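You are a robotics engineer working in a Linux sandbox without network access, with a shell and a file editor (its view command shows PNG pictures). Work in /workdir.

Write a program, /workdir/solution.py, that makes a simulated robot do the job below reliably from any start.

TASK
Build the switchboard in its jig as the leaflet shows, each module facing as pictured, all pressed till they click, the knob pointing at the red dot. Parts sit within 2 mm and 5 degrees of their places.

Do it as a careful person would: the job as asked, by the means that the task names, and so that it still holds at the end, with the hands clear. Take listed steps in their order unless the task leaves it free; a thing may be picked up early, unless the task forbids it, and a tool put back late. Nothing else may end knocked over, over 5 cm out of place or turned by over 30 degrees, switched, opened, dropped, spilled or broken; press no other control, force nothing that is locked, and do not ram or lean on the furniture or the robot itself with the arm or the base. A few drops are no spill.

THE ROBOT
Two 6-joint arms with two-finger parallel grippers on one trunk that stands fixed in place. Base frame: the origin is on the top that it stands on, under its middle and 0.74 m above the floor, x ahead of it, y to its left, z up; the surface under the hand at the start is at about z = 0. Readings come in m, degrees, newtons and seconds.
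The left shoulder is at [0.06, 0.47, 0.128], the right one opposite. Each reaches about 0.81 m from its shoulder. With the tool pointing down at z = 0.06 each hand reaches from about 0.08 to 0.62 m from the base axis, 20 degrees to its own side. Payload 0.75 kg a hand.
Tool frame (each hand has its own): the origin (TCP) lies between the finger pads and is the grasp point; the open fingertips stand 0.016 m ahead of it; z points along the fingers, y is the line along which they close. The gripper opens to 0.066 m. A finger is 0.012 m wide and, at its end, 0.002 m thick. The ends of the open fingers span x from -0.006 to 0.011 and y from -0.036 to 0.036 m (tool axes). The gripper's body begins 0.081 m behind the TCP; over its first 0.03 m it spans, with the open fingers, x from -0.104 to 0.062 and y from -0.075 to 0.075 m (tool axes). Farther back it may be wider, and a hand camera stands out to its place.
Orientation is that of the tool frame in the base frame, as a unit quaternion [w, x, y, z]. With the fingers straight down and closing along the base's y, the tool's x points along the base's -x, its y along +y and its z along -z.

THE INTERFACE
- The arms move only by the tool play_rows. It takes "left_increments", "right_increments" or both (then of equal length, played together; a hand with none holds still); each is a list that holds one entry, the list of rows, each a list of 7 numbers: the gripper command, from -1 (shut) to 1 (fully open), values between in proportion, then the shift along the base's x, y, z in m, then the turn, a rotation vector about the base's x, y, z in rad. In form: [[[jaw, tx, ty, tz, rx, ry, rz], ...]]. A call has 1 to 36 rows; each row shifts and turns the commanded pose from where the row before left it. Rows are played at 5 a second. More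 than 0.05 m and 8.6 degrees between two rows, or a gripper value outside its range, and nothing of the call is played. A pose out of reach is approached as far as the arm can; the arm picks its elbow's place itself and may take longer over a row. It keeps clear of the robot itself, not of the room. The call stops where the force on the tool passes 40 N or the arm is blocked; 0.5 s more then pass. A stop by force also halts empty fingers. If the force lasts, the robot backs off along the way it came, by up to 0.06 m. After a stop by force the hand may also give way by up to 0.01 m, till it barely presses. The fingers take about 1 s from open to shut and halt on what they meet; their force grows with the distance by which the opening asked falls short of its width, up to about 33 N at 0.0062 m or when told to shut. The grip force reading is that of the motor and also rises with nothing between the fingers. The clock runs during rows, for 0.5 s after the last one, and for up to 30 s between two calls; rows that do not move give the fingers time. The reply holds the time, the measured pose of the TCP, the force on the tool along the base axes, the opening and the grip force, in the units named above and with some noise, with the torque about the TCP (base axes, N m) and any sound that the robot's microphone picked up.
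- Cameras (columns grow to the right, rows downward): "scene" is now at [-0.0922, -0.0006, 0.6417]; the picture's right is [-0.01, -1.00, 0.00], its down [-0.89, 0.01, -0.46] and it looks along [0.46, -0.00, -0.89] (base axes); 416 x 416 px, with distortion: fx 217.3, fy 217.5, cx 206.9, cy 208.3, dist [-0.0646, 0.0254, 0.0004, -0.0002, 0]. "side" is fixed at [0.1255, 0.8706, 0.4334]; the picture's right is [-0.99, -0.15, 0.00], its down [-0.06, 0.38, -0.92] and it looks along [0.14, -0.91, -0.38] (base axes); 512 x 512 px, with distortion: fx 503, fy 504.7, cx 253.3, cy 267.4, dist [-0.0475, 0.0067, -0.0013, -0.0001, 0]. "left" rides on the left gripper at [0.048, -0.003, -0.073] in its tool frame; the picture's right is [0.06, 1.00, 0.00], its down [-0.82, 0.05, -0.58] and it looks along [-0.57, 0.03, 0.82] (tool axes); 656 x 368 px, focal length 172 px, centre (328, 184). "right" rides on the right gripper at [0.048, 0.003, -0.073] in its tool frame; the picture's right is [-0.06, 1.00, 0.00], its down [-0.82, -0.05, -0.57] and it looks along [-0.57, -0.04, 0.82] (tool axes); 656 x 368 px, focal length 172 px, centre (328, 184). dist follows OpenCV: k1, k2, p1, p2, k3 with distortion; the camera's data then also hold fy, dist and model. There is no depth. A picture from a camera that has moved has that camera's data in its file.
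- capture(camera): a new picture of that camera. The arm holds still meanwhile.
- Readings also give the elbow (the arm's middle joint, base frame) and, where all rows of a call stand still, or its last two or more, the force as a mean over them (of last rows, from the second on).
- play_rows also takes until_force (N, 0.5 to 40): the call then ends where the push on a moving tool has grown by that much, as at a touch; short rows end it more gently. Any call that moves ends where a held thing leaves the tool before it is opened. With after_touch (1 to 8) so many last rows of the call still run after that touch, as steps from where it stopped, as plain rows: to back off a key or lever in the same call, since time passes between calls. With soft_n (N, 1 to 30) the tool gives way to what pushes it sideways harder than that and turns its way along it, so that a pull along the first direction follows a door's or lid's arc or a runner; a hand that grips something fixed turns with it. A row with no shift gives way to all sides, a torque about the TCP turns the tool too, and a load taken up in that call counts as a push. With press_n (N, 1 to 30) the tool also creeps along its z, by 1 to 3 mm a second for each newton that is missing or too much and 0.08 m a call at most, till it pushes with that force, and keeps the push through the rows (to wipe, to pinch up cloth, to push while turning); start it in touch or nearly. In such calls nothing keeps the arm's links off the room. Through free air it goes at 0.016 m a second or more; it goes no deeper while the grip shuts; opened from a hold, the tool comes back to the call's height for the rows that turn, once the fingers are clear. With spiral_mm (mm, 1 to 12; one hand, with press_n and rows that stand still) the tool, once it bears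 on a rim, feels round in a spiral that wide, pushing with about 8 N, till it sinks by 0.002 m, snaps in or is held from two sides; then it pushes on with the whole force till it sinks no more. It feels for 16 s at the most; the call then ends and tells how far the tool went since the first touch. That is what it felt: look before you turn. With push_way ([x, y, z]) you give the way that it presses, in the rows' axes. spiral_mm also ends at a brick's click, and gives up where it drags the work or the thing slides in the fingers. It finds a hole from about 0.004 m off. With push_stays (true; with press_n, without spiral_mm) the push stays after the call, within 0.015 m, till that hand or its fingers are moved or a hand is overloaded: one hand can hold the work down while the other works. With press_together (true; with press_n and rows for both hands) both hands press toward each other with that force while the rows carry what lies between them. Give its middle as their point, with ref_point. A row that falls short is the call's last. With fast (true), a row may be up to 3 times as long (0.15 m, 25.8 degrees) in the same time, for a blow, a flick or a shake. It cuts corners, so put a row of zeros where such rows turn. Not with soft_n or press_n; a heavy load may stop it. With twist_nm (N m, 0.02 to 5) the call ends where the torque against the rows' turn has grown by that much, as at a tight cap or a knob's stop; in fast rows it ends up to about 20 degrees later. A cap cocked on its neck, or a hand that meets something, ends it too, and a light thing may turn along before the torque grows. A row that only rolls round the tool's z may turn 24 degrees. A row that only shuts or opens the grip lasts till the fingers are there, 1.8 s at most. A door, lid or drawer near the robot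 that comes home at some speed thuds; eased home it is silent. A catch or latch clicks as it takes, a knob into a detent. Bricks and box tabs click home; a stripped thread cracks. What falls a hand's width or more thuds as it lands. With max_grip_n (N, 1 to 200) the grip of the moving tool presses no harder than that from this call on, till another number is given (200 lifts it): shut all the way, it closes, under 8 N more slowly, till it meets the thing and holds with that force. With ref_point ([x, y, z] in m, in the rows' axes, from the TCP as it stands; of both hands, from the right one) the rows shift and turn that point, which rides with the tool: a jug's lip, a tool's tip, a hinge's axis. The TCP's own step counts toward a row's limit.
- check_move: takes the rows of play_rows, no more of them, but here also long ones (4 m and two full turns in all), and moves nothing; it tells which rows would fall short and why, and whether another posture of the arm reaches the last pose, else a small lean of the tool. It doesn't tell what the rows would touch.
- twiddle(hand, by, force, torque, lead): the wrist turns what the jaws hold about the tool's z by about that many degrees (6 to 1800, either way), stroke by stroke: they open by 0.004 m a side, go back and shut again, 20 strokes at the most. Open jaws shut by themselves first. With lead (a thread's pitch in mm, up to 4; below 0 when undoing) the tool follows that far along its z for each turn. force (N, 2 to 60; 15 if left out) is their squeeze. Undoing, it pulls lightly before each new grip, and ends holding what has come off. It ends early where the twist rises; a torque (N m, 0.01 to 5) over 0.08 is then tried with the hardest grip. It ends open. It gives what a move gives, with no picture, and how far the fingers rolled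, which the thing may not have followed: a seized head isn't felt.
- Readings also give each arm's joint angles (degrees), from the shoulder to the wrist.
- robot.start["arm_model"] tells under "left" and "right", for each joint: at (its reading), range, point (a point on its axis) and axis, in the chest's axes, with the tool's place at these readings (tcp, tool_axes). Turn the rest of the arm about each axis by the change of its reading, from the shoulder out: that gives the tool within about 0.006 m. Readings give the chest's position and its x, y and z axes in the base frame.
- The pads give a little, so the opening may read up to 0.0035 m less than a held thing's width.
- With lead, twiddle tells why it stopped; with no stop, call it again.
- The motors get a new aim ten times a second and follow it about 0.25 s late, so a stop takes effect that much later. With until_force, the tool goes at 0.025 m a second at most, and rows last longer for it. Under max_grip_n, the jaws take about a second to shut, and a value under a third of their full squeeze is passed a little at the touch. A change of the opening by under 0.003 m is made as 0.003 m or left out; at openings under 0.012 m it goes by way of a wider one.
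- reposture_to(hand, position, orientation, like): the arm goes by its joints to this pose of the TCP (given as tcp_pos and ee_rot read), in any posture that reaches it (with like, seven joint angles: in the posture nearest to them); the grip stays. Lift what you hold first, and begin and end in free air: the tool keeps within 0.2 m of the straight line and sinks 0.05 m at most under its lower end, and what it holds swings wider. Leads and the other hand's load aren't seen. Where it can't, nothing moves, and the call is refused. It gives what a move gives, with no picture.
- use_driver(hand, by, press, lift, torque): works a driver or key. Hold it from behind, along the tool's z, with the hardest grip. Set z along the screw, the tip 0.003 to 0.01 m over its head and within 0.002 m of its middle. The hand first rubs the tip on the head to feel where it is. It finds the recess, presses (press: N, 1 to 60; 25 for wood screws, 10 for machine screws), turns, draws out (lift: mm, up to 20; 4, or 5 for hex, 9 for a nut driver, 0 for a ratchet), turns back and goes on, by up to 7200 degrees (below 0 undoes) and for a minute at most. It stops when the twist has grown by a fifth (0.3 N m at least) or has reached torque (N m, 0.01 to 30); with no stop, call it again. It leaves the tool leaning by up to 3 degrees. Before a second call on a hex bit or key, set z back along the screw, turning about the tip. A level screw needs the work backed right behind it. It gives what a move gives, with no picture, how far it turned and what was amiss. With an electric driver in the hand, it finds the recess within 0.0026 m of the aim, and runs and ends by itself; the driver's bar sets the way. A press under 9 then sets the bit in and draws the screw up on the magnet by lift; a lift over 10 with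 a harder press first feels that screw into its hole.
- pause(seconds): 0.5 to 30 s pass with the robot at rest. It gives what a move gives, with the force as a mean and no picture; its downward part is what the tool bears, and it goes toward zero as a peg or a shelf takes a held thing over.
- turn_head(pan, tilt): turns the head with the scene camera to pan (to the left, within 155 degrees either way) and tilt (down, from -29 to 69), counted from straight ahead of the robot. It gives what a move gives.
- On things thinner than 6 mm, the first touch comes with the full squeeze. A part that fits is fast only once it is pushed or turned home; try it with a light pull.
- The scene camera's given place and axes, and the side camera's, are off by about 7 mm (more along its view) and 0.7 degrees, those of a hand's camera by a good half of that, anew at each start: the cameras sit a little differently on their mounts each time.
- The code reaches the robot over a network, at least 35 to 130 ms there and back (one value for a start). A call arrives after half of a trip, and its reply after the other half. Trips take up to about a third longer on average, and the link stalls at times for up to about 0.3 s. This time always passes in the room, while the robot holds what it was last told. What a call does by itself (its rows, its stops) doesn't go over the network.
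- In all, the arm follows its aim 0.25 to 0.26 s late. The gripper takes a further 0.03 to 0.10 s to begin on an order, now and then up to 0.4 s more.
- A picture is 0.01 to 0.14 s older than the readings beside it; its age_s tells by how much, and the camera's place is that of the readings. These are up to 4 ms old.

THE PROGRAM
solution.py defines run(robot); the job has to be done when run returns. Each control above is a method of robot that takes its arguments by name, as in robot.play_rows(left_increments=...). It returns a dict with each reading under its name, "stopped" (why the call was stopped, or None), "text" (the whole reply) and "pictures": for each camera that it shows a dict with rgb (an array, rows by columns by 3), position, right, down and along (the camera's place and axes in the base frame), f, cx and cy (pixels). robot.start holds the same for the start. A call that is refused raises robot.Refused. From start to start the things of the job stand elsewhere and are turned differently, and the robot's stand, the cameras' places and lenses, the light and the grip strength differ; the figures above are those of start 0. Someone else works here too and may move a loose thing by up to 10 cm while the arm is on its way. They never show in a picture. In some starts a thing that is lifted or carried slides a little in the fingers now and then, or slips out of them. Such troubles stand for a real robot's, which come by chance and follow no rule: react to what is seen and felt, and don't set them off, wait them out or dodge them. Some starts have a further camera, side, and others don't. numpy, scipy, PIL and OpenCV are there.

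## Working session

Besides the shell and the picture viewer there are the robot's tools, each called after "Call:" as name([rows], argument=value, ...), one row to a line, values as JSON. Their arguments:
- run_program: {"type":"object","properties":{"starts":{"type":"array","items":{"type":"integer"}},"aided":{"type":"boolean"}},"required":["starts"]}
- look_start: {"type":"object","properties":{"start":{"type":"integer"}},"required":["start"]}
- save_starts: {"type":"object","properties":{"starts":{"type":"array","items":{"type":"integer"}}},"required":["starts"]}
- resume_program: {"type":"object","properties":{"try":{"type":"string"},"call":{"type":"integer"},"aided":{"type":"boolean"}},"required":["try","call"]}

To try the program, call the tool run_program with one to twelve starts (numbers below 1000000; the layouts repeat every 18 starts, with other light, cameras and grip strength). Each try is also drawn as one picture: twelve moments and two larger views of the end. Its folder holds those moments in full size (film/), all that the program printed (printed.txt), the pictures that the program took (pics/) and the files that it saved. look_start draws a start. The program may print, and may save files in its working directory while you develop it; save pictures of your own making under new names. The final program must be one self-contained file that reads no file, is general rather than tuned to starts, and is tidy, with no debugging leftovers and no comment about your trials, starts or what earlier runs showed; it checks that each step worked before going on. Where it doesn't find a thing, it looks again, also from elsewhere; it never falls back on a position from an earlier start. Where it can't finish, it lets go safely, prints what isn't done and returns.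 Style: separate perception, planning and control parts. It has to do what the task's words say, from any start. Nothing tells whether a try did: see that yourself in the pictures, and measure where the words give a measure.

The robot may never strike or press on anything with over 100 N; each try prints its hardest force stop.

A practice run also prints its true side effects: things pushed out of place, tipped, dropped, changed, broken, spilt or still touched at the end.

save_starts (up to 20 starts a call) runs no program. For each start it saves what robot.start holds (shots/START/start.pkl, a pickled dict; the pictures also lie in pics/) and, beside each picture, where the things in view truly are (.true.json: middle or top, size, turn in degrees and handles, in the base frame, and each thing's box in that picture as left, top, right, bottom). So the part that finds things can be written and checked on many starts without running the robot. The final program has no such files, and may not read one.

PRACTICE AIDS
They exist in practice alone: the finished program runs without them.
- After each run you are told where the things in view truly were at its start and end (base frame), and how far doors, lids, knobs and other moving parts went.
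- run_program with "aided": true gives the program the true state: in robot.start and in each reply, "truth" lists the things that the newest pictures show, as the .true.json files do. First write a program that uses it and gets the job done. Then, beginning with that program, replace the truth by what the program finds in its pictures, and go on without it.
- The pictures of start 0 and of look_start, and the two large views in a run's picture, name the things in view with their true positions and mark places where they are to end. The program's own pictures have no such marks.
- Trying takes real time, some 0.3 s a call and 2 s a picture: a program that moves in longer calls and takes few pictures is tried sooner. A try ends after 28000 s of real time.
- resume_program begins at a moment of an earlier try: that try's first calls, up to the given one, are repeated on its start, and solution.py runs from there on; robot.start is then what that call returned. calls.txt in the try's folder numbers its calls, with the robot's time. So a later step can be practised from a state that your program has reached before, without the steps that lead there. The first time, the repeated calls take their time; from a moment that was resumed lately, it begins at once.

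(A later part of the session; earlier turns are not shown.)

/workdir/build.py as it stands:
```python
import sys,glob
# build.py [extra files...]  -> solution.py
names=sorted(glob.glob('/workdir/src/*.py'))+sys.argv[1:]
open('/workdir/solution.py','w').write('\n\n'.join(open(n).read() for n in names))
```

Call:
run_program(starts=[173,174,175,176,177,178,179,180,181,182,183,184])

```text
start 173: the program ran to its end; ended at 591 s after 387 calls; force stops 0; side effects: none; picture: runs/051_start173/film.png
truly, at the start (base frame, m): module grid middle [0.138, 0.192, 0.005], turned -166.0 degrees; pilot light middle [0.148, -0.005, 0.011], turned -124.0 degrees; rocker switch middle [0.179, -0.256, 0.011], turned -68.0 degrees; rocker switch middle [0.292, -0.329, 0.011], turned -157.0 degrees; rocker switch middle [0.281, -0.19, 0.011], turned 12.0 degrees; fan regulator middle [0.349, -0.485, 0.019], turned -8.0 degrees; outlet module middle [0.379, -0.275, 0.015], turned 97.0 degrees; regulator knob middle [0.409, 0.013, 0.007], turned -169.0 degrees; face plate middle [0.347, 0.389, 0.005], turned 10.0 degrees; switchboard leaflet middle [0.552, -0.032, 0.133], turned -89.0 degrees
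truly, at the end (base frame, m): module grid middle [0.288, 0.02, 0.035], turned -90.0 degrees; pilot light middle [0.288, 0.1, 0.038], turned -90.0 degrees; rocker switch middle [0.288, 0.054, 0.039], turned -90.0 degrees; rocker switch middle [0.288, 0.031, 0.039], turned -90.0 degrees; rocker switch middle [0.288, 0.077, 0.039], turned -90.0 degrees; fan regulator middle [0.288, -0.003, 0.041], turned -90.0 degrees; outlet module middle [0.288, -0.049, 0.037], turned -90.0 degrees; regulator knob middle [0.288, -0.003, 0.059], turned -90.0 degrees; face plate middle [0.288, 0.02, 0.045], turned -90.0 degrees

start 174: the program ran to its end; ended at 574 s after 363 calls; force stops 0; side effects: none; picture: runs/051_start174/film.png
truly, at the start (base frame, m): module grid middle [0.106, 0.272, 0.005], turned 139.0 degrees; pilot light middle [0.18, -0.197, 0.011], turned -101.0 degrees; rocker switch middle [0.145, -0.128, 0.011], turned -56.0 degrees; rocker switch middle [0.226, -0.419, 0.017], turned 58.0 degrees; rocker switch middle [0.418, -0.135, 0.011], turned 77.0 degrees; fan regulator middle [0.345, -0.384, 0.019], turned -140.0 degrees; outlet module middle [0.382, -0.234, 0.015], turned -35.0 degrees; regulator knob middle [0.442, -0.011, 0.007], turned 178.0 degrees; face plate middle [0.346, 0.325, 0.005], turned -128.0 degrees; switchboard leaflet middle [0.618, -0.095, 0.133], turned -88.0 degrees
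truly, at the end (base frame, m): module grid middle [0.288, -0.031, 0.035], turned -90.0 degrees; pilot light middle [0.288, 0.05, 0.038], turned -90.0 degrees; rocker switch middle [0.288, 0.004, 0.039], turned -90.0 degrees; rocker switch middle [0.288, -0.019, 0.039], turned -90.0 degrees; rocker switch middle [0.288, 0.027, 0.039], turned -90.0 degrees; fan regulator middle [0.288, -0.054, 0.041], turned -90.0 degrees; outlet module middle [0.288, -0.1, 0.037], turned -90.0 degrees; regulator knob middle [0.288, -0.054, 0.059], turned -89.0 degrees; face plate middle [0.288, -0.031, 0.045], turned 90.0 degrees; green spool middle [0.399, 0.84, 0.031], turned -180.0 degrees

start 175: the program ran to its end; ended at 662 s after 422 calls; force stops 0; side effects: none; picture: runs/051_start175/film.png
truly, at the start (base frame, m): module grid middle [0.151, 0.255, 0.005], turned 149.0 degrees; pilot light middle [0.463, -0.227, 0.011], turned 115.0 degrees; rocker switch middle [0.233, -0.259, 0.011], turned -33.0 degrees; rocker switch middle [0.323, -0.436, 0.011], turned 136.0 degrees; rocker switch middle [0.457, -0.103, 0.011], turned 103.0 degrees; fan regulator middle [0.288, -0.53, 0.019], turned -26.0 degrees; outlet module middle [0.339, -0.315, 0.015], turned -82.0 degrees; regulator knob middle [0.473, -0.377, 0.007], turned -22.0 degrees; face plate middle [0.502, 0.205, 0.005], turned -88.0 degrees; switchboard leaflet middle [0.611, -0.172, 0.133], turned -88.0 degrees
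truly, at the end (base frame, m): module grid middle [0.338, -0.08, 0.035], turned -90.0 degrees; pilot light middle [0.338, 0.0, 0.038], turned -90.0 degrees; rocker switch middle [0.338, -0.046, 0.039], turned -90.0 degrees; rocker switch middle [0.338, -0.069, 0.039], turned -90.0 degrees; rocker switch middle [0.338, -0.023, 0.039], turned -90.0 degrees; fan regulator middle [0.338, -0.103, 0.041], turned -90.0 degrees; outlet module middle [0.338, -0.149, 0.037], turned -90.0 degrees; regulator knob middle [0.338, -0.103, 0.059], turned -91.0 degrees; face plate middle [0.338, -0.08, 0.045], turned -90.0 degrees; green spool middle [0.449, 0.79, 0.031], turned -180.0 degrees

start 176: the program ran to its end; ended at 713 s after 453 calls; force stops 0; side effects: none; picture: runs/051_start176/film.png
truly, at the start (base frame, m): module grid middle [0.39, -0.211, 0.005], turned -15.0 degrees; pilot light middle [0.216, 0.348, 0.011], turned 116.0 degrees; rocker switch middle [0.289, 0.133, 0.011], turned 56.0 degrees; rocker switch middle [0.259, 0.227, 0.011], turned 177.0 degrees; rocker switch middle [0.18, 0.146, 0.011], turned 171.0 degrees; fan regulator middle [-0.006, 0.157, 0.019], turned -142.0 degrees; outlet module middle [0.132, 0.223, 0.015], turned -81.0 degrees; regulator knob middle [0.046, 0.293, 0.007], turned -57.0 degrees; face plate middle [0.131, -0.273, 0.005], turned 163.0 degrees
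truly, at the end (base frame, m): module grid middle [0.162, -0.02, 0.035], turned 90.0 degrees; pilot light middle [0.162, -0.101, 0.038], turned 90.0 degrees; rocker switch middle [0.162, -0.055, 0.039], turned 90.0 degrees; rocker switch middle [0.162, -0.032, 0.039], turned 90.0 degrees; rocker switch middle [0.162, -0.078, 0.039], turned 90.0 degrees; fan regulator middle [0.162, 0.003, 0.041], turned 90.0 degrees; outlet module middle [0.162, 0.049, 0.037], turned 90.0 degrees; regulator knob middle [0.162, 0.003, 0.059], turned 90.0 degrees; face plate middle [0.162, -0.02, 0.045], turned 90.0 degrees
Mishap: the pilot is not where it was

start 177: the program ran to its end; ended at 637 s after 403 calls; force stops 0; side effects: none; picture: runs/051_start177/film.png
truly, at the start (base frame, m): module grid middle [0.145, 0.102, 0.005], turned 2.0 degrees; pilot light middle [0.494, -0.355, 0.011], turned -117.0 degrees; rocker switch middle [0.175, -0.085, 0.011], turned 23.0 degrees; rocker switch middle [0.201, -0.416, 0.011], turned -134.0 degrees; rocker switch middle [0.23, -0.219, 0.011], turned -152.0 degrees; fan regulator middle [0.474, -0.482, 0.019], turned -137.0 degrees; outlet module middle [0.351, -0.374, 0.015], turned 6.0 degrees; regulator knob middle [0.439, -0.19, 0.007], turned 167.0 degrees; face plate middle [0.247, 0.329, 0.005], turned 177.0 degrees; switchboard leaflet middle [0.667, -0.156, 0.133], turned -86.0 degrees
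truly, at the end (base frame, m): module grid middle [0.338, -0.08, 0.035], turned -90.0 degrees; pilot light middle [0.338, 0.0, 0.038], turned -90.0 degrees; rocker switch middle [0.338, -0.023, 0.039], turned -90.0 degrees; rocker switch middle [0.338, -0.069, 0.039], turned -91.0 degrees; rocker switch middle [0.338, -0.046, 0.039], turned -90.0 degrees; fan regulator middle [0.338, -0.103, 0.041], turned -90.0 degrees; outlet module middle [0.338, -0.149, 0.037], turned -90.0 degrees; regulator knob middle [0.338, -0.103, 0.059], turned -90.0 degrees; face plate middle [0.338, -0.08, 0.045], turned -90.0 degrees; green spool middle [0.449, 0.79, 0.031], turned -180.0 degrees
Mishap: the rocker is not where it was

start 178: the program ran to its end; ended at 671 s after 415 calls; force stops 0; side effects: none; picture: runs/051_start178/film.png
truly, at the start (base frame, m): module grid middle [0.101, 0.167, 0.005], turned -76.0 degrees; pilot light middle [0.114, -0.153, 0.011], turned 12.0 degrees; rocker switch middle [0.142, -0.078, 0.011], turned 17.0 degrees; rocker switch middle [0.056, -0.304, 0.017], turned 104.0 degrees; rocker switch middle [0.214, -0.16, 0.011], turned -133.0 degrees; fan regulator middle [0.255, -0.292, 0.019], turned 90.0 degrees; outlet module middle [0.369, -0.166, 0.015], turned -122.0 degrees; regulator knob middle [0.371, -0.024, 0.007], turned -163.0 degrees; face plate middle [0.265, 0.311, 0.005], turned -96.0 degrees; switchboard leaflet middle [0.522, 0.152, 0.133], turned -86.0 degrees
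truly, at the end (base frame, m): module grid middle [0.238, 0.02, 0.035], turned -90.0 degrees; pilot light middle [0.238, 0.101, 0.038], turned -90.0 degrees; rocker switch middle [0.238, 0.032, 0.039], turned -90.0 degrees; rocker switch middle [0.238, 0.055, 0.039], turned -90.0 degrees; rocker switch middle [0.238, 0.078, 0.039], turned -90.0 degrees; fan regulator middle [0.238, -0.003, 0.041], turned -90.0 degrees; outlet module middle [0.238, -0.049, 0.037], turned -90.0 degrees; regulator knob middle [0.238, -0.003, 0.059], turned -92.0 degrees; face plate middle [0.238, 0.02, 0.045], turned -90.0 degrees; switchboard leaflet middle [0.522, 0.152, 0.133], turned -86.0 degrees

start 179: the program ran to its end; ended at 751 s after 456 calls; force stops 0; side effects: none; picture: runs/051_start179/film.png
truly, at the start (base frame, m): module grid middle [0.146, 0.301, 0.005], turned -8.0 degrees; pilot light middle [0.239, -0.223, 0.011], turned 4.0 degrees; rocker switch middle [0.227, -0.037, 0.011], turned 150.0 degrees; rocker switch middle [0.212, -0.375, 0.011], turned -88.0 degrees; rocker switch middle [0.259, -0.137, 0.011], turned 177.0 degrees; fan regulator middle [0.408, -0.363, 0.019], turned 123.0 degrees; outlet module middle [0.392, -0.247, 0.015], turned -84.0 degrees; regulator knob middle [0.33, -0.135, 0.007], turned -175.0 degrees; face plate middle [0.401, 0.403, 0.005], turned -90.0 degrees; switchboard leaflet middle [0.582, -0.069, 0.133], turned -98.0 degrees
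truly, at the end (base frame, m): module grid middle [0.337, 0.071, 0.035], turned -90.0 degrees; pilot light middle [0.337, 0.151, 0.038], turned 90.0 degrees; rocker switch middle [0.337, 0.128, 0.039], turned -90.0 degrees; rocker switch middle [0.337, 0.082, 0.039], turned -90.0 degrees; rocker switch middle [0.337, 0.105, 0.039], turned -90.0 degrees; fan regulator middle [0.337, 0.048, 0.041], turned -90.0 degrees; outlet module middle [0.338, 0.002, 0.037], turned -90.0 degrees; regulator knob middle [0.337, 0.048, 0.059], turned -88.0 degrees; face plate middle [0.337, 0.071, 0.045], turned 90.0 degrees
Mishap: the right arm fell short
Mishap: the left arm was stopped
Mishap: the pilot is not where it was

start 180: the program ran to its end; ended at 776 s after 465 calls; force stops 0; side effects: none; picture: runs/051_start180/film.png
truly, at the start (base frame, m): module grid middle [0.228, 0.242, 0.005], turned 94.0 degrees; pilot light middle [0.222, -0.102, 0.011], turned -67.0 degrees; rocker switch middle [0.31, -0.195, 0.011], turned -166.0 degrees; rocker switch middle [0.371, -0.369, 0.011], turned -105.0 degrees; rocker switch middle [0.471, -0.176, 0.011], turned -147.0 degrees; fan regulator middle [0.13, -0.191, 0.019], turned 57.0 degrees; outlet module middle [0.192, -0.292, 0.015], turned 153.0 degrees; regulator knob middle [0.404, -0.284, 0.007], turned -153.0 degrees; face plate middle [0.48, 0.301, 0.005], turned -120.0 degrees; switchboard leaflet middle [0.633, -0.078, 0.133], turned -95.0 degrees
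truly, at the end (base frame, m): module grid middle [0.338, -0.031, 0.035], turned -90.0 degrees; pilot light middle [0.338, 0.05, 0.038], turned 90.0 degrees; rocker switch middle [0.338, 0.004, 0.039], turned -90.0 degrees; rocker switch middle [0.338, -0.019, 0.039], turned -90.0 degrees; rocker switch middle [0.338, 0.027, 0.039], turned -90.0 degrees; fan regulator middle [0.338, -0.054, 0.041], turned -90.0 degrees; outlet module middle [0.338, -0.1, 0.037], turned -90.0 degrees; regulator knob middle [0.338, -0.054, 0.059], turned -90.0 degrees; face plate middle [0.338, -0.031, 0.045], turned -90.0 degrees
Mishap: the grid is not held fit for seating
Mishap: the right arm was stopped

start 181: the program ran to its end; ended at 655 s after 396 calls; force stops 0; side effects: none; picture: runs/051_start181/film.png
truly, at the start (base frame, m): module grid middle [0.196, 0.241, 0.005], turned 167.0 degrees; pilot light middle [0.445, -0.026, 0.011], turned -74.0 degrees; rocker switch middle [0.175, -0.074, 0.011], turned -167.0 degrees; rocker switch middle [0.185, -0.318, 0.011], turned -54.0 degrees; rocker switch middle [0.344, -0.168, 0.011], turned -36.0 degrees; fan regulator middle [0.272, -0.401, 0.019], turned 167.0 degrees; outlet module middle [0.329, -0.26, 0.015], turned -13.0 degrees; regulator knob middle [0.413, -0.182, 0.007], turned 56.0 degrees; face plate middle [0.437, 0.156, 0.005], turned 84.0 degrees; switchboard leaflet middle [0.62, 0.029, 0.133], turned -86.0 degrees
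truly, at the end (base frame, m): module grid middle [0.288, 0.02, 0.035], turned -90.0 degrees; pilot light middle [0.288, 0.101, 0.038], turned -90.0 degrees; rocker switch middle [0.288, 0.078, 0.039], turned -90.0 degrees; rocker switch middle [0.288, 0.032, 0.039], turned -90.0 degrees; rocker switch middle [0.288, 0.055, 0.039], turned -89.0 degrees; fan regulator middle [0.288, -0.003, 0.041], turned -90.0 degrees; outlet module middle [0.288, -0.049, 0.037], turned -90.0 degrees; regulator knob middle [0.288, -0.003, 0.059], turned -90.0 degrees; face plate middle [0.288, 0.02, 0.045], turned -90.0 degrees
Mishap: the pilot is not where it was
Mishap: the left arm was stopped

start 182: the program ran to its end; ended at 717 s after 427 calls; force stops 0; side effects: none; picture: runs/051_start182/film.png
truly, at the start (base frame, m): module grid middle [0.069, 0.174, 0.005], turned 154.0 degrees; pilot light middle [0.268, -0.388, 0.011], turned -140.0 degrees; rocker switch middle [0.083, -0.11, 0.011], turned 6.0 degrees; rocker switch middle [0.191, -0.29, 0.011], turned -50.0 degrees; rocker switch middle [0.294, -0.226, 0.011], turned 91.0 degrees; fan regulator middle [0.363, -0.273, 0.019], turned -118.0 degrees; outlet module middle [0.212, -0.143, 0.015], turned -109.0 degrees; regulator knob middle [0.357, 0.072, 0.007], turned 76.0 degrees; face plate middle [0.416, 0.39, 0.005], turned -73.0 degrees; switchboard leaflet middle [0.524, 0.012, 0.133], turned -89.0 degrees
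truly, at the end (base frame, m): module grid middle [0.238, 0.071, 0.035], turned -90.0 degrees; pilot light middle [0.237, 0.151, 0.038], turned -90.0 degrees; rocker switch middle [0.238, 0.128, 0.039], turned -90.0 degrees; rocker switch middle [0.238, 0.082, 0.039], turned -90.0 degrees; rocker switch middle [0.238, 0.105, 0.039], turned -90.0 degrees; fan regulator middle [0.238, 0.048, 0.041], turned -90.0 degrees; outlet module middle [0.238, 0.002, 0.037], turned -90.0 degrees; regulator knob middle [0.238, 0.048, 0.059], turned -90.0 degrees; face plate middle [0.238, 0.071, 0.045], turned -90.0 degrees
Mishap: the right arm fell short

start 183: the program ran to its end; ended at 720 s after 462 calls; force stops 0; side effects: none; picture: runs/051_start183/film.png
truly, at the start (base frame, m): module grid middle [0.2, 0.296, 0.005], turned -65.0 degrees; pilot light middle [0.122, -0.296, 0.011], turned 2.0 degrees; rocker switch middle [0.366, -0.257, 0.011], turned -89.0 degrees; rocker switch middle [0.217, -0.415, 0.011], turned 94.0 degrees; rocker switch middle [0.211, -0.216, 0.011], turned -56.0 degrees; fan regulator middle [0.392, -0.529, 0.019], turned -63.0 degrees; outlet module middle [0.44, -0.306, 0.015], turned -18.0 degrees; regulator knob middle [0.43, -0.187, 0.007], turned 59.0 degrees; face plate middle [0.55, 0.262, 0.005], turned 4.0 degrees; switchboard leaflet middle [0.623, -0.145, 0.133], turned -95.0 degrees
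truly, at the end (base frame, m): module grid middle [0.337, -0.08, 0.035], turned -90.0 degrees; pilot light middle [0.337, 0.001, 0.038], turned 90.0 degrees; rocker switch middle [0.337, -0.045, 0.039], turned -91.0 degrees; rocker switch middle [0.337, -0.068, 0.039], turned -91.0 degrees; rocker switch middle [0.337, -0.022, 0.039], turned -90.0 degrees; fan regulator middle [0.337, -0.103, 0.041], turned -90.0 degrees; outlet module middle [0.337, -0.149, 0.037], turned -90.0 degrees; regulator knob middle [0.337, -0.103, 0.059], turned -90.0 degrees; face plate middle [0.337, -0.08, 0.045], turned -90.0 degrees; green spool middle [0.449, 0.79, 0.031], turned -180.0 degrees
Mishap: the left arm was stopped
Mishap: the left arm was stopped
Mishap: the right arm was stopped

start 184: the program ran to its end; ended at 764 s after 452 calls; force stops 0; side effects: none; picture: runs/051_start184/film.png
truly, at the start (base frame, m): module grid middle [0.145, 0.244, 0.005], turned -19.0 degrees; pilot light middle [0.137, -0.208, 0.011], turned -85.0 degrees; rocker switch middle [0.29, -0.17, 0.011], turned -114.0 degrees; rocker switch middle [0.343, -0.444, 0.011], turned 135.0 degrees; rocker switch middle [0.425, -0.031, 0.011], turned 82.0 degrees; fan regulator middle [0.206, 0.012, 0.019], turned 76.0 degrees; outlet module middle [0.366, -0.272, 0.015], turned 111.0 degrees; regulator knob middle [0.45, -0.155, 0.007], turned -162.0 degrees; face plate middle [0.414, 0.338, 0.005], turned 59.0 degrees; switchboard leaflet middle [0.653, 0.086, 0.133], turned -85.0 degrees
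truly, at the end (base frame, m): module grid middle [0.337, 0.02, 0.035], turned -90.0 degrees; pilot light middle [0.337, 0.1, 0.038], turned -90.0 degrees; rocker switch middle [0.337, 0.077, 0.039], turned -89.0 degrees; rocker switch middle [0.337, 0.031, 0.039], turned -90.0 degrees; rocker switch middle [0.337, 0.054, 0.039], turned -89.0 degrees; fan regulator middle [0.338, -0.003, 0.041], turned -90.0 degrees; outlet module middle [0.338, -0.049, 0.037], turned -90.0 degrees; regulator knob middle [0.338, -0.003, 0.059], turned -90.0 degrees; face plate middle [0.337, 0.02, 0.045], turned -90.0 degrees
Mishap: the right arm was stopped
Mishap: the left arm was stopped
Mishap: the plate is not held fit for seating
```

```bash
cd /workdir && python3 build.py && python3 -c "import ast;ast.parse(open('solution.py').read());print('ok')" && wc solution.py && grep -n -i -E "dbg|debug|pickle|open\(|truth|start [0-9]|MISHAP|TODO" solution.py | head -30
```

```text
ok
  2433  15388 127738 solution.py
1723:class Mishap(Exception):
1727:class Shortfall(Mishap):
1808:                raise Mishap(f"the {self.side} arm's move was refused") from refusal
1816:                    raise Mishap(f"the {self.side} arm was stopped")
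1830:        except Mishap:
1867:            with suppress(Mishap):
1870:        raise Mishap(f"the {self.side} fingers are blocked")
1912:            raise Mishap("no clear way")
1992:            raise Mishap(f"the {part.kind} is not where it was")
2006:            raise Mishap(f"the {part.kind} is not in the fingers as it should be")
2026:            raise Mishap(f"the {part.kind} is not seen on the board")
2030:        """The board's pose in a view. If it is not seen clearly, that is a mishap or else the old pose stands."""
2041:            raise Mishap("the board is not seen clearly")
2173:            raise Mishap(f"the fingers missed the {part.kind}")
2198:            raise Mishap(f"the {part.kind} has left the fingers")
2235:            raise Mishap(f"the {part.kind} does not click home")
2268:        raise Mishap(f"the {part.kind} does not enter its seat")
2275:            raise Mishap(f"the {kind} is not held fit for seating")
2305:        except Mishap:
2313:            raise Mishap(f"the {kind} cannot be reached")
2333:MOST_MOVES, MOST_MISHAPS = 12, 8
2359:    def _persist(self, action, *arguments, tries=MOST_MISHAPS):
2360:        """Carries an action out, beginning it again after each mishap."""
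2364:            except Mishap as mishap:
2365:                print("Mishap:", mishap)
2366:                with suppress(Mishap):
2368:        raise Unfinished("too many mishaps")
2378:        raise Mishap(f"the {kind} is not getting to its seat")
2408:        raise Mishap(f"the {kind} cannot be taken as it lies")
```

```bash
cd /workdir && for d in runs/051_start*; do echo "== $d"; grep -B2 -A2 MISHAP $d/dbg.txt | cut -c1-200 | head -30; done
```

```text
== runs/051_start173
== runs/051_start174
== runs/051_start175
== runs/051_start176
#68 125s PICK left pilot (0.202,0.363,0.008) left side y-64 lean 32 w45 
#71 134s    refit pilot -> None
#71 134s !!! MISHAP <run_path>.Mishap: the pilot is not where it was ['_persist', '_fit', '_move', '_fetch', 'pick', 'track']
#74 139s examine rocker [0.209 0.349] 2.0
#76 141s examine rocker [0.273 0.368] 0.42
== runs/051_start177
#129 218s PICK right rocker (0.191,-0.082,0.009) right side y24 lean 21 w32 
#131 224s    refit rocker -> None
#131 224s !!! MISHAP <run_path>.Mishap: the rocker is not where it was ['_persist', '_fit', '_move', '_fetch', 'pick', 'track']
#134 229s examine rocker [ 0.175 -0.089] 2.0
#134 229s    recognise [ 0.179 -0.145] -> rocker 1.35 (0.201,-0.135,0.008) right side y24
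== runs/051_start178
== runs/051_start179
#21 42s   jig 0.98 [16.3  7.4 -4.8 -2.7 -4.2 -1.1]
#23 45s   jig 0.97 [-0.8 -0.4 -4.9 -0.2  0.   0.1]
#24 47s !!! MISHAP <run_path>.Shortfall: the right arm fell short ['_persist', 'calibrate', 'travel', '_drive', 'follow_joints', '_send']
#26 49s   jig 0.96 [ 0.1 -0.2  0.5 -0.1  0.  -0.1]
#28 51s   jig 0.95 [ 0.   0.2  0.1  0.1 -0.1  0. ]
--
#63 106s    held grid -> 0.97 slip [-0.3 -0.2 -0.1  0.1 -0.2  0.2]
#63 106s SEAT left grid
#64 110s !!! MISHAP <run_path>.Mishap: the left arm was stopped ['_persist', '_fit', '_move', 'seat', 'travel', '_drive', 'follow_joints', '_send']
#67 112s examine grid [0.336 0.059] 2.0
#67 112s    recognise [0.336 0.059] -> None
--
#116 216s PICK left pilot (0.164,0.020,0.009) left side y60 lean 47 w45 
#119 226s    refit pilot -> None
#119 226s !!! MISHAP <run_path>.Mishap: the pilot is not where it was ['_persist', '_fit', '_move', '_fetch', 'pick', 'track']
#122 231s examine rocker [0.172 0.034] 2.0
#125 238s specks [('ro', 0.23, 0.1, 0.46), ('kn', -0.03, 0.05, 0.11), ('kn', 0.26, 0.02, 0.12), ('kn', 0.37, -0.38, 0.13), ('kn', 0.58, -0.37, 0.1), ('kn', 0.75, -0.5, 0.1)]
== runs/051_start180
#58 114s    held grid -> 0.84 slip [-0.2 -0.2  6.1 -0.5 -1.  -0. ]
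#58 114s    sight board [ 0.2  0.4 -0.8 -0.2  0.1 -0.3] part in board [ 0.9  2.5 79.5  1.   0.6  0.7]
#58 114s !!! MISHAP <run_path>.Mishap: the grid is not held fit for seating ['_persist', '_fit', '_move', 'seat', '_enter', '_sight_held']
#59 119s PUT left grid (0.200,0.060,-0.001) upright y90
#66 132s   let go (0.200,0.061,-0.001) upright y90 [0.3 0.6 7.1]
--
#327 565s    held regulator -> 0.97 slip [-0.2 -0.   0.  -0.  -0.3  0. ]
#327 565s SEAT right regulator
#328 569s !!! MISHAP <run_path>.Mishap: the right arm was stopped ['_persist', '_fit', '_move', 'seat', 'travel', '_drive', 'follow_joints', '_send']
#330 571s examine rocker [ 0.24  -0.147] 2.0
#330 571s    recognise [ 0.214 -0.17 ] -> regulator 1.38 (0.214,-0.166,-0.001) upright y-20
== runs/051_start181
#70 128s PICK left pilot (0.446,-0.048,0.009) left side y106 lean 33 w45 
#73 139s    refit pilot -> None
#73 139s !!! MISHAP <run_path>.Mishap: the pilot is not where it was ['_persist', '_fit', '_move', '_fetch', 'pick', 'track']
#76 144s examine rocker [ 0.441 -0.032] 2.0
#76 144s    recognise [ 0.481 -0.076] -> pilot 1.41 (0.478,-0.116,0.009) left side y113
--
#329 542s    held plate -> 1.00 slip [ 0.1 -0.2  0.  -0.2 -0.2  0.1]
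#329 542s SEAT left plate
#330 545s !!! MISHAP <run_path>.Mishap: the left arm was stopped ['_persist', '_fit', '_move', 'seat', 'travel', '_drive', 'follow_joints', '_send']
#332 547s examine plate [0.366 0.076] 2.0
#332 547s    recognise [0.366 0.076] -> plate 1.25 (0.388,0.128,0.002) upright y84
== runs/051_start182
#21 44s   jig 0.91 [-14.8  22.4   0.9   2.8  -3.2  -2.2]
#23 46s   jig 0.94 [ 0.4 -4.1  2.8 -0.  -1.4 -0. ]
#24 48s !!! MISHAP <run_path>.Shortfall: the right arm fell short ['_persist', 'calibrate', 'travel', '_drive', 'follow_joints', '_send']
#26 50s   jig 0.93 [-0.6  0.3 -0.1  0.2  0.  -0.1]
#28 53s   jig 0.88 [ 0.1  0.4 -0.4 -0.  -0.4  0. ]
== runs/051_start183
#58 105s    held grid -> 0.98 slip [ 0.  -0.   0.  -0.1 -0.2  0.1]
#58 105s PUT left grid (0.200,-0.030,-0.001) upright y90
#59 112s !!! MISHAP <run_path>.Mishap: the left arm was stopped ['_persist', '_fit', '_move', 'put_down', 'travel', '_drive', 'follow_joints', '_send']
#62 116s examine grid [ 0.201 -0.031] 2.0
#62 116s    recognise [ 0.201 -0.031] -> grid 1.35 (0.195,-0.031,-0.001) upright y87
--
#366 584s    refit plate -> plate 0.99 [ 0.1 -0.2 -0.1 -0.4 -0.1 -0.1]
#368 587s   jaw 0 -> 15.6
#369 589s !!! MISHAP <run_path>.Mishap: the left arm was stopped ['_persist', '_fit', '_move', '_fetch', 'pick', 'go', 'follow', 'follow_joints', '_send']
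#372 593s examine plate [0.543 0.267] 2.0
#372 593s    recognise [0.543 0.267] -> plate 1.22 (0.543,0.267,-0.002) upright y-177
--
#395 631s    refit plate -> plate 0.98 [ 0.2 -0.1 -0.2  0.4 -0.4 -0.1]
#397 634s   jaw 0 -> 18.6
#398 636s !!! MISHAP <run_path>.Mishap: the right arm was stopped ['_persist', '_fit', '_move', '_fetch', 'pick', 'go', 'follow', 'follow_joints', '_send']
#401 641s examine plate [0.197 0.054] 2.0
#401 641s    recognise [0.197 0.054] -> plate 1.33 (0.197,0.054,-0.001) upright y60
== runs/051_start184
#312 540s    held outlet -> 1.00 slip [ 0.1 -0.1  0.   0.1 -0.2  0.3]
#312 540s SEAT right outlet
#313 544s !!! MISHAP <run_path>.Mishap: the right arm was stopped ['_persist', '_fit', '_move', 'seat', 'travel', '_drive', 'follow_joints', '_send']
#315 546s examine rocker [ 0.311 -0.184] 2.0
#315 546s    recognise [ 0.3  -0.21] -> outlet 1.38 (0.300,-0.210,-0.000) upright y-163
--
#348 596s    held plate -> 1.00 slip [ 0.4  0.1  0.   0.2  0.2 -0.1]
#348 596s SEAT left plate
#349 602s !!! MISHAP <run_path>.Mishap: the left arm was stopped ['_persist', '_fit', '_move', 'seat', 'travel', '_drive', 'follow_joints', '_send']
#351 605s examine plate [0.342 0.021] 2.0
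#351 605s    recognise [0.342 0.021] -> plate 1.02 (0.410,0.001,-0.001) upright y95
--
#378 658s    held plate -> 0.86 slip [-8.6  0.1 -0.2 -1.6  1.1 -0.3]
#378 658s    sight board [-0.8 -0.5  0.2  0.2 -0.2 -0.1] part in board [ -10.2    1.4   81.4    1.2   -3.1 -179.9]
#378 658s !!! MISHAP <run_path>.Mishap: the plate is not held fit for seating ['_persist', '_fit', '_move', 'seat', '_enter', '_sight_held']
#379 659s PUT left plate (0.350,0.240,-0.001) upright y-0
#386 671s   let go (0.351,0.240,0.001) upright y-0 [ 0.3  1.1 10.3]
```

Call:
run_program(starts=[185,186,187,188,189,190,191,192,193,194,195,196])

```text
start 185: the program ran to its end; ended at 709 s after 432 calls; force stops 0; side effects: none; picture: runs/052_start185/film.png
truly, at the start (base frame, m): module grid middle [0.097, 0.235, 0.005], turned -168.0 degrees; pilot light middle [0.21, 0.078, 0.011], turned -172.0 degrees; rocker switch middle [0.168, -0.053, 0.011], turned -122.0 degrees; rocker switch middle [0.236, -0.376, 0.011], turned 9.0 degrees; rocker switch middle [0.233, -0.104, 0.011], turned -166.0 degrees; fan regulator middle [0.351, -0.291, 0.019], turned -108.0 degrees; outlet module middle [0.388, -0.128, 0.015], turned -83.0 degrees; regulator knob middle [0.316, -0.09, 0.007], turned -91.0 degrees; face plate middle [0.401, 0.225, 0.005], turned 98.0 degrees; switchboard leaflet middle [0.604, -0.004, 0.133], turned -98.0 degrees
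truly, at the end (base frame, m): module grid middle [0.288, 0.07, 0.035], turned -90.0 degrees; pilot light middle [0.288, 0.15, 0.038], turned 90.0 degrees; rocker switch middle [0.288, 0.127, 0.039], turned -90.0 degrees; rocker switch middle [0.288, 0.081, 0.039], turned -90.0 degrees; rocker switch middle [0.288, 0.104, 0.039], turned -90.0 degrees; fan regulator middle [0.288, 0.047, 0.041], turned -90.0 degrees; outlet module middle [0.288, 0.001, 0.037], turned -90.0 degrees; regulator knob middle [0.288, 0.047, 0.059], turned -90.0 degrees; face plate middle [0.288, 0.07, 0.045], turned -90.0 degrees

start 186: the program ran to its end; ended at 599 s after 393 calls; force stops 0; side effects: none; picture: runs/052_start186/film.png
truly, at the start (base frame, m): module grid middle [0.231, 0.401, 0.005], turned -132.0 degrees; pilot light middle [0.03, -0.123, 0.011], turned -174.0 degrees; rocker switch middle [0.129, -0.082, 0.011], turned 111.0 degrees; rocker switch middle [0.187, -0.176, 0.011], turned -10.0 degrees; rocker switch middle [0.289, -0.159, 0.011], turned 21.0 degrees; fan regulator middle [0.404, -0.062, 0.019], turned -171.0 degrees; outlet module middle [0.343, -0.274, 0.015], turned -165.0 degrees; regulator knob middle [0.39, -0.172, 0.007], turned 109.0 degrees; face plate middle [0.459, 0.342, 0.005], turned -6.0 degrees; switchboard leaflet middle [0.584, -0.003, 0.133], turned -99.0 degrees
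truly, at the end (base frame, m): module grid middle [0.287, 0.02, 0.035], turned -90.0 degrees; pilot light middle [0.287, 0.1, 0.038], turned -90.0 degrees; rocker switch middle [0.287, 0.031, 0.039], turned -90.0 degrees; rocker switch middle [0.287, 0.054, 0.039], turned -90.0 degrees; rocker switch middle [0.287, 0.077, 0.039], turned -90.0 degrees; fan regulator middle [0.288, -0.003, 0.041], turned -90.0 degrees; outlet module middle [0.288, -0.049, 0.037], turned -90.0 degrees; regulator knob middle [0.288, -0.003, 0.059], turned -89.0 degrees; face plate middle [0.287, 0.02, 0.045], turned -90.0 degrees
Mishap: the rocker is not where it was

start 187: the program ran to its end; ended at 758 s after 458 calls; force stops 0; side effects: none; picture: runs/052_start187/film.png
truly, at the start (base frame, m): module grid middle [0.17, 0.204, 0.005], turned -129.0 degrees; pilot light middle [0.377, -0.433, 0.011], turned -154.0 degrees; rocker switch middle [0.173, -0.065, 0.011], turned 14.0 degrees; rocker switch middle [0.008, -0.333, 0.011], turned -99.0 degrees; rocker switch middle [0.2, -0.181, 0.011], turned 111.0 degrees; fan regulator middle [0.211, -0.355, 0.019], turned -54.0 degrees; outlet module middle [0.31, -0.34, 0.015], turned 9.0 degrees; regulator knob middle [0.378, -0.189, 0.007], turned 84.0 degrees; face plate middle [0.47, 0.24, 0.005], turned -54.0 degrees; switchboard leaflet middle [0.586, -0.167, 0.133], turned -93.0 degrees
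truly, at the end (base frame, m): module grid middle [0.288, -0.08, 0.035], turned -90.0 degrees; pilot light middle [0.288, 0.001, 0.038], turned -90.0 degrees; rocker switch middle [0.288, -0.022, 0.039], turned -90.0 degrees; rocker switch middle [0.288, -0.068, 0.039], turned -90.0 degrees; rocker switch middle [0.288, -0.045, 0.039], turned -90.0 degrees; fan regulator middle [0.288, -0.103, 0.041], turned -90.0 degrees; outlet module middle [0.288, -0.149, 0.037], turned -90.0 degrees; regulator knob middle [0.288, -0.103, 0.059], turned -89.0 degrees; face plate middle [0.288, -0.08, 0.045], turned 90.0 degrees; green spool middle [0.399, 0.79, 0.031], turned -180.0 degrees; switchboard leaflet middle [0.586, -0.167, 0.133], turned -93.0 degrees
Mishap: the left arm was stopped
Mishap: the left arm was stopped

start 188: the program ran to its end; ended at 638 s after 401 calls; force stops 0; side effects: none; picture: runs/052_start188/film.png
truly, at the start (base frame, m): module grid middle [0.094, 0.157, 0.005], turned 89.0 degrees; pilot light middle [0.127, -0.075, 0.011], turned -176.0 degrees; rocker switch middle [0.049, -0.137, 0.011], turned -25.0 degrees; rocker switch middle [0.269, -0.365, 0.011], turned 90.0 degrees; rocker switch middle [0.336, -0.21, 0.011], turned -113.0 degrees; fan regulator middle [0.422, -0.355, 0.019], turned 161.0 degrees; outlet module middle [0.183, -0.37, 0.015], turned 7.0 degrees; regulator knob middle [0.417, -0.279, 0.007], turned -131.0 degrees; face plate middle [0.371, 0.297, 0.005], turned 135.0 degrees; switchboard leaflet middle [0.558, -0.087, 0.133], turned -88.0 degrees
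truly, at the end (base frame, m): module grid middle [0.238, -0.08, 0.035], turned -90.0 degrees; pilot light middle [0.238, 0.0, 0.038], turned 90.0 degrees; rocker switch middle [0.238, -0.046, 0.039], turned -90.0 degrees; rocker switch middle [0.238, -0.069, 0.039], turned -90.0 degrees; rocker switch middle [0.238, -0.023, 0.039], turned -90.0 degrees; fan regulator middle [0.238, -0.103, 0.041], turned -90.0 degrees; outlet module middle [0.238, -0.149, 0.037], turned -90.0 degrees; regulator knob middle [0.238, -0.103, 0.059], turned -90.0 degrees; face plate middle [0.238, -0.08, 0.045], turned -90.0 degrees; green spool middle [0.349, 0.79, 0.031], turned -180.0 degrees; red spool middle [0.349, 0.84, 0.031], turned 180.0 degrees

start 189: the program ran to its end; ended at 777 s after 468 calls; force stops 0; side effects: none; picture: runs/052_start189/film.png
truly, at the start (base frame, m): module grid middle [0.164, 0.186, 0.005], turned 77.0 degrees; pilot light middle [0.48, -0.114, 0.011], turned -93.0 degrees; rocker switch middle [0.224, -0.164, 0.011], turned 78.0 degrees; rocker switch middle [0.163, -0.299, 0.011], turned 64.0 degrees; rocker switch middle [0.34, -0.184, 0.011], turned 94.0 degrees; fan regulator middle [0.354, -0.287, 0.019], turned -69.0 degrees; outlet module middle [0.453, -0.288, 0.015], turned -87.0 degrees; regulator knob middle [0.407, -0.17, 0.007], turned 67.0 degrees; face plate middle [0.38, 0.411, 0.005], turned -107.0 degrees; switchboard leaflet middle [0.646, 0.035, 0.133], turned -93.0 degrees
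truly, at the end (base frame, m): module grid middle [0.338, 0.02, 0.035], turned -90.0 degrees; pilot light middle [0.338, 0.1, 0.038], turned -90.0 degrees; rocker switch middle [0.338, 0.054, 0.039], turned -89.0 degrees; rocker switch middle [0.338, 0.031, 0.039], turned -90.0 degrees; rocker switch middle [0.338, 0.077, 0.039], turned -90.0 degrees; fan regulator middle [0.338, -0.003, 0.041], turned -90.0 degrees; outlet module middle [0.338, -0.049, 0.037], turned -90.0 degrees; regulator knob middle [0.338, -0.003, 0.059], turned -90.0 degrees; face plate middle [0.338, 0.02, 0.045], turned -90.0 degrees
Mishap: the left arm was stopped
Mishap: the left arm was stopped

start 190: the program ran to its end; ended at 608 s after 393 calls; force stops 0; side effects: none; picture: runs/052_start190/film.png
truly, at the start (base frame, m): module grid middle [0.15, 0.081, 0.005], turned 79.0 degrees; pilot light middle [0.279, -0.337, 0.011], turned 148.0 degrees; rocker switch middle [0.221, -0.202, 0.011], turned 132.0 degrees; rocker switch middle [0.129, -0.341, 0.011], turned 54.0 degrees; rocker switch middle [0.322, -0.171, 0.011], turned 98.0 degrees; fan regulator middle [0.479, -0.334, 0.019], turned -92.0 degrees; outlet module middle [0.404, -0.238, 0.015], turned -117.0 degrees; regulator knob middle [0.486, -0.257, 0.007], turned 142.0 degrees; face plate middle [0.473, 0.422, 0.005], turned -50.0 degrees; switchboard leaflet middle [0.636, -0.046, 0.133], turned -94.0 degrees
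truly, at the end (base frame, m): module grid middle [0.338, 0.02, 0.035], turned -90.0 degrees; pilot light middle [0.338, 0.101, 0.038], turned -90.0 degrees; rocker switch middle [0.338, 0.055, 0.039], turned -90.0 degrees; rocker switch middle [0.338, 0.032, 0.039], turned -90.0 degrees; rocker switch middle [0.338, 0.078, 0.039], turned -90.0 degrees; fan regulator middle [0.338, -0.003, 0.041], turned -90.0 degrees; outlet module middle [0.338, -0.049, 0.037], turned -90.0 degrees; regulator knob middle [0.338, -0.003, 0.059], turned -91.0 degrees; face plate middle [0.338, 0.02, 0.045], turned 90.0 degrees

start 191: the program ran to its end; ended at 625 s after 409 calls; force stops 0; side effects: none; picture: runs/052_start191/film.png
truly, at the start (base frame, m): module grid middle [0.138, 0.192, 0.005], turned -166.0 degrees; pilot light middle [0.148, -0.005, 0.011], turned -124.0 degrees; rocker switch middle [0.179, -0.256, 0.011], turned -68.0 degrees; rocker switch middle [0.292, -0.329, 0.011], turned -157.0 degrees; rocker switch middle [0.281, -0.19, 0.011], turned 12.0 degrees; fan regulator middle [0.349, -0.485, 0.019], turned -8.0 degrees; outlet module middle [0.379, -0.275, 0.015], turned 97.0 degrees; regulator knob middle [0.409, 0.013, 0.007], turned -169.0 degrees; face plate middle [0.347, 0.389, 0.005], turned 10.0 degrees; switchboard leaflet middle [0.552, -0.032, 0.133], turned -89.0 degrees
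truly, at the end (base frame, m): module grid middle [0.288, 0.021, 0.035], turned -90.0 degrees; pilot light middle [0.288, 0.101, 0.038], turned -90.0 degrees; rocker switch middle [0.288, 0.055, 0.039], turned -90.0 degrees; rocker switch middle [0.288, 0.032, 0.039], turned -90.0 degrees; rocker switch middle [0.288, 0.078, 0.039], turned -89.0 degrees; fan regulator middle [0.288, -0.002, 0.041], turned -90.0 degrees; outlet module middle [0.288, -0.048, 0.037], turned -90.0 degrees; regulator knob middle [0.288, -0.002, 0.059], turned -91.0 degrees; face plate middle [0.288, 0.021, 0.045], turned -90.0 degrees
Mishap: the rocker is not where it was

start 192: the program ran to its end; ended at 585 s after 366 calls; force stops 0; side effects: none; picture: runs/052_start192/film.png
truly, at the start (base frame, m): module grid middle [0.106, 0.272, 0.005], turned 139.0 degrees; pilot light middle [0.18, -0.197, 0.011], turned -101.0 degrees; rocker switch middle [0.145, -0.128, 0.011], turned -56.0 degrees; rocker switch middle [0.226, -0.419, 0.017], turned 58.0 degrees; rocker switch middle [0.418, -0.135, 0.011], turned 78.0 degrees; fan regulator middle [0.345, -0.384, 0.019], turned -140.0 degrees; outlet module middle [0.382, -0.234, 0.015], turned -35.0 degrees; regulator knob middle [0.442, -0.01, 0.007], turned 178.0 degrees; face plate middle [0.346, 0.325, 0.005], turned -127.0 degrees; switchboard leaflet middle [0.618, -0.094, 0.133], turned -88.0 degrees
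truly, at the end (base frame, m): module grid middle [0.288, -0.03, 0.035], turned -90.0 degrees; pilot light middle [0.288, 0.05, 0.038], turned 90.0 degrees; rocker switch middle [0.288, 0.004, 0.039], turned -90.0 degrees; rocker switch middle [0.288, -0.019, 0.039], turned -90.0 degrees; rocker switch middle [0.288, 0.027, 0.039], turned -90.0 degrees; fan regulator middle [0.288, -0.053, 0.041], turned -90.0 degrees; outlet module middle [0.288, -0.099, 0.037], turned -90.0 degrees; regulator knob middle [0.288, -0.053, 0.059], turned -90.0 degrees; face plate middle [0.288, -0.03, 0.045], turned 90.0 degrees
Mishap: the pilot is not where it was

start 193: the program ran to its end; ended at 639 s after 419 calls; force stops 0; side effects: none; picture: runs/052_start193/film.png
truly, at the start (base frame, m): module grid middle [0.151, 0.255, 0.005], turned 149.0 degrees; pilot light middle [0.463, -0.227, 0.011], turned 115.0 degrees; rocker switch middle [0.233, -0.259, 0.011], turned -33.0 degrees; rocker switch middle [0.323, -0.436, 0.011], turned 136.0 degrees; rocker switch middle [0.457, -0.103, 0.011], turned 103.0 degrees; fan regulator middle [0.288, -0.53, 0.019], turned -26.0 degrees; outlet module middle [0.339, -0.315, 0.015], turned -82.0 degrees; regulator knob middle [0.473, -0.377, 0.007], turned -22.0 degrees; face plate middle [0.502, 0.205, 0.005], turned -88.0 degrees; switchboard leaflet middle [0.611, -0.172, 0.133], turned -88.0 degrees
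truly, at the end (base frame, m): module grid middle [0.338, -0.08, 0.035], turned -90.0 degrees; pilot light middle [0.338, 0.0, 0.038], turned -90.0 degrees; rocker switch middle [0.338, -0.046, 0.039], turned -91.0 degrees; rocker switch middle [0.338, -0.069, 0.039], turned -91.0 degrees; rocker switch middle [0.338, -0.023, 0.039], turned -90.0 degrees; fan regulator middle [0.338, -0.103, 0.041], turned -90.0 degrees; outlet module middle [0.338, -0.149, 0.037], turned -90.0 degrees; regulator knob middle [0.338, -0.103, 0.059], turned -90.0 degrees; face plate middle [0.338, -0.08, 0.045], turned -90.0 degrees; green spool middle [0.449, 0.79, 0.031], turned -180.0 degrees

start 194: the program ran to its end; ended at 774 s after 465 calls; force stops 0; side effects: none; picture: runs/052_start194/film.png
truly, at the start (base frame, m): module grid middle [0.39, -0.211, 0.005], turned -15.0 degrees; pilot light middle [0.216, 0.348, 0.011], turned 116.0 degrees; rocker switch middle [0.289, 0.133, 0.011], turned 56.0 degrees; rocker switch middle [0.259, 0.227, 0.011], turned 177.0 degrees; rocker switch middle [0.18, 0.146, 0.011], turned 171.0 degrees; fan regulator middle [-0.006, 0.157, 0.019], turned -142.0 degrees; outlet module middle [0.132, 0.223, 0.015], turned -81.0 degrees; regulator knob middle [0.046, 0.293, 0.007], turned -57.0 degrees; face plate middle [0.131, -0.273, 0.005], turned 163.0 degrees
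truly, at the end (base frame, m): module grid middle [0.162, -0.021, 0.035], turned 90.0 degrees; pilot light middle [0.162, -0.101, 0.038], turned 90.0 degrees; rocker switch middle [0.162, -0.055, 0.039], turned 90.0 degrees; rocker switch middle [0.162, -0.032, 0.039], turned 90.0 degrees; rocker switch middle [0.162, -0.078, 0.039], turned 90.0 degrees; fan regulator middle [0.162, 0.002, 0.041], turned 90.0 degrees; outlet module middle [0.162, 0.048, 0.037], turned 90.0 degrees; regulator knob middle [0.162, 0.002, 0.059], turned 90.0 degrees; face plate middle [0.162, -0.021, 0.045], turned 90.0 degrees
Mishap: the left arm was stopped

start 195: the program ran to its end; ended at 630 s after 410 calls; force stops 0; side effects: none; picture: runs/052_start195/film.png
truly, at the start (base frame, m): module grid middle [0.145, 0.102, 0.005], turned 2.0 degrees; pilot light middle [0.494, -0.356, 0.011], turned -117.0 degrees; rocker switch middle [0.175, -0.085, 0.011], turned 23.0 degrees; rocker switch middle [0.201, -0.416, 0.011], turned -134.0 degrees; rocker switch middle [0.229, -0.219, 0.011], turned -152.0 degrees; fan regulator middle [0.474, -0.482, 0.019], turned -137.0 degrees; outlet module middle [0.351, -0.374, 0.015], turned 6.0 degrees; regulator knob middle [0.439, -0.19, 0.007], turned 167.0 degrees; face plate middle [0.247, 0.329, 0.005], turned 177.0 degrees; switchboard leaflet middle [0.667, -0.156, 0.133], turned -86.0 degrees
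truly, at the end (base frame, m): module grid middle [0.338, -0.08, 0.035], turned -90.0 degrees; pilot light middle [0.338, 0.0, 0.038], turned -90.0 degrees; rocker switch middle [0.338, -0.023, 0.039], turned -90.0 degrees; rocker switch middle [0.338, -0.069, 0.039], turned -91.0 degrees; rocker switch middle [0.338, -0.046, 0.039], turned -91.0 degrees; fan regulator middle [0.338, -0.103, 0.041], turned -90.0 degrees; outlet module middle [0.338, -0.149, 0.037], turned -90.0 degrees; regulator knob middle [0.338, -0.103, 0.059], turned -90.0 degrees; face plate middle [0.338, -0.08, 0.045], turned -90.0 degrees; green spool middle [0.449, 0.79, 0.031], turned -180.0 degrees
Mishap: the right arm was stopped

start 196: the program ran to its end; ended at 799 s after 474 calls; force stops 0; side effects: none; picture: runs/052_start196/film.png
truly, at the start (base frame, m): module grid middle [0.101, 0.167, 0.005], turned -76.0 degrees; pilot light middle [0.114, -0.153, 0.011], turned 12.0 degrees; rocker switch middle [0.142, -0.078, 0.011], turned 17.0 degrees; rocker switch middle [0.056, -0.304, 0.017], turned 104.0 degrees; rocker switch middle [0.214, -0.159, 0.011], turned -133.0 degrees; fan regulator middle [0.255, -0.292, 0.019], turned 90.0 degrees; outlet module middle [0.37, -0.166, 0.015], turned -122.0 degrees; regulator knob middle [0.371, -0.024, 0.007], turned -162.0 degrees; face plate middle [0.265, 0.312, 0.005], turned -96.0 degrees; switchboard leaflet middle [0.522, 0.153, 0.133], turned -86.0 degrees
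truly, at the end (base frame, m): module grid middle [0.238, 0.021, 0.035], turned -90.0 degrees; pilot light middle [0.238, 0.101, 0.038], turned -90.0 degrees; rocker switch middle [0.238, 0.032, 0.039], turned -90.0 degrees; rocker switch middle [0.238, 0.055, 0.039], turned -90.0 degrees; rocker switch middle [0.238, 0.078, 0.039], turned -90.0 degrees; fan regulator middle [0.238, -0.002, 0.041], turned -90.0 degrees; outlet module middle [0.238, -0.048, 0.037], turned -90.0 degrees; regulator knob middle [0.238, -0.002, 0.059], turned -91.0 degrees; face plate middle [0.238, 0.021, 0.045], turned -90.0 degrees; switchboard leaflet middle [0.522, 0.153, 0.133], turned -86.0 degrees
Mishap: the left arm was stopped
Mishap: the right arm was stopped
```

```bash
cd /workdir && for s in 187 189 194 195 196; do echo "== $s"; cat runs/052_start$s/printed.txt; grep -n -i -E "stop|left the|slip|thud" runs/052_start$s/calls.txt | cut -c1-260 | head -20; done; ls runs/052_start187; head -5 runs/052_start187/calls.txt | cut -c1-300
```

```text
== 187
Mishap: the left arm was stopped
Mishap: the left arm was stopped
== 189
Mishap: the left arm was stopped
Mishap: the left arm was stopped
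== 194
Mishap: the left arm was stopped
== 195
Mishap: the right arm was stopped
== 196
Mishap: the left arm was stopped
Mishap: the right arm was stopped
calls.txt
film
film.png
pics
printed.txt
solution.py
1 3.2 s play_rows
2 5.8 s play_rows
3 6.9 s turn_head
4 7.0 s capture
5 13.2 s play_rows
```

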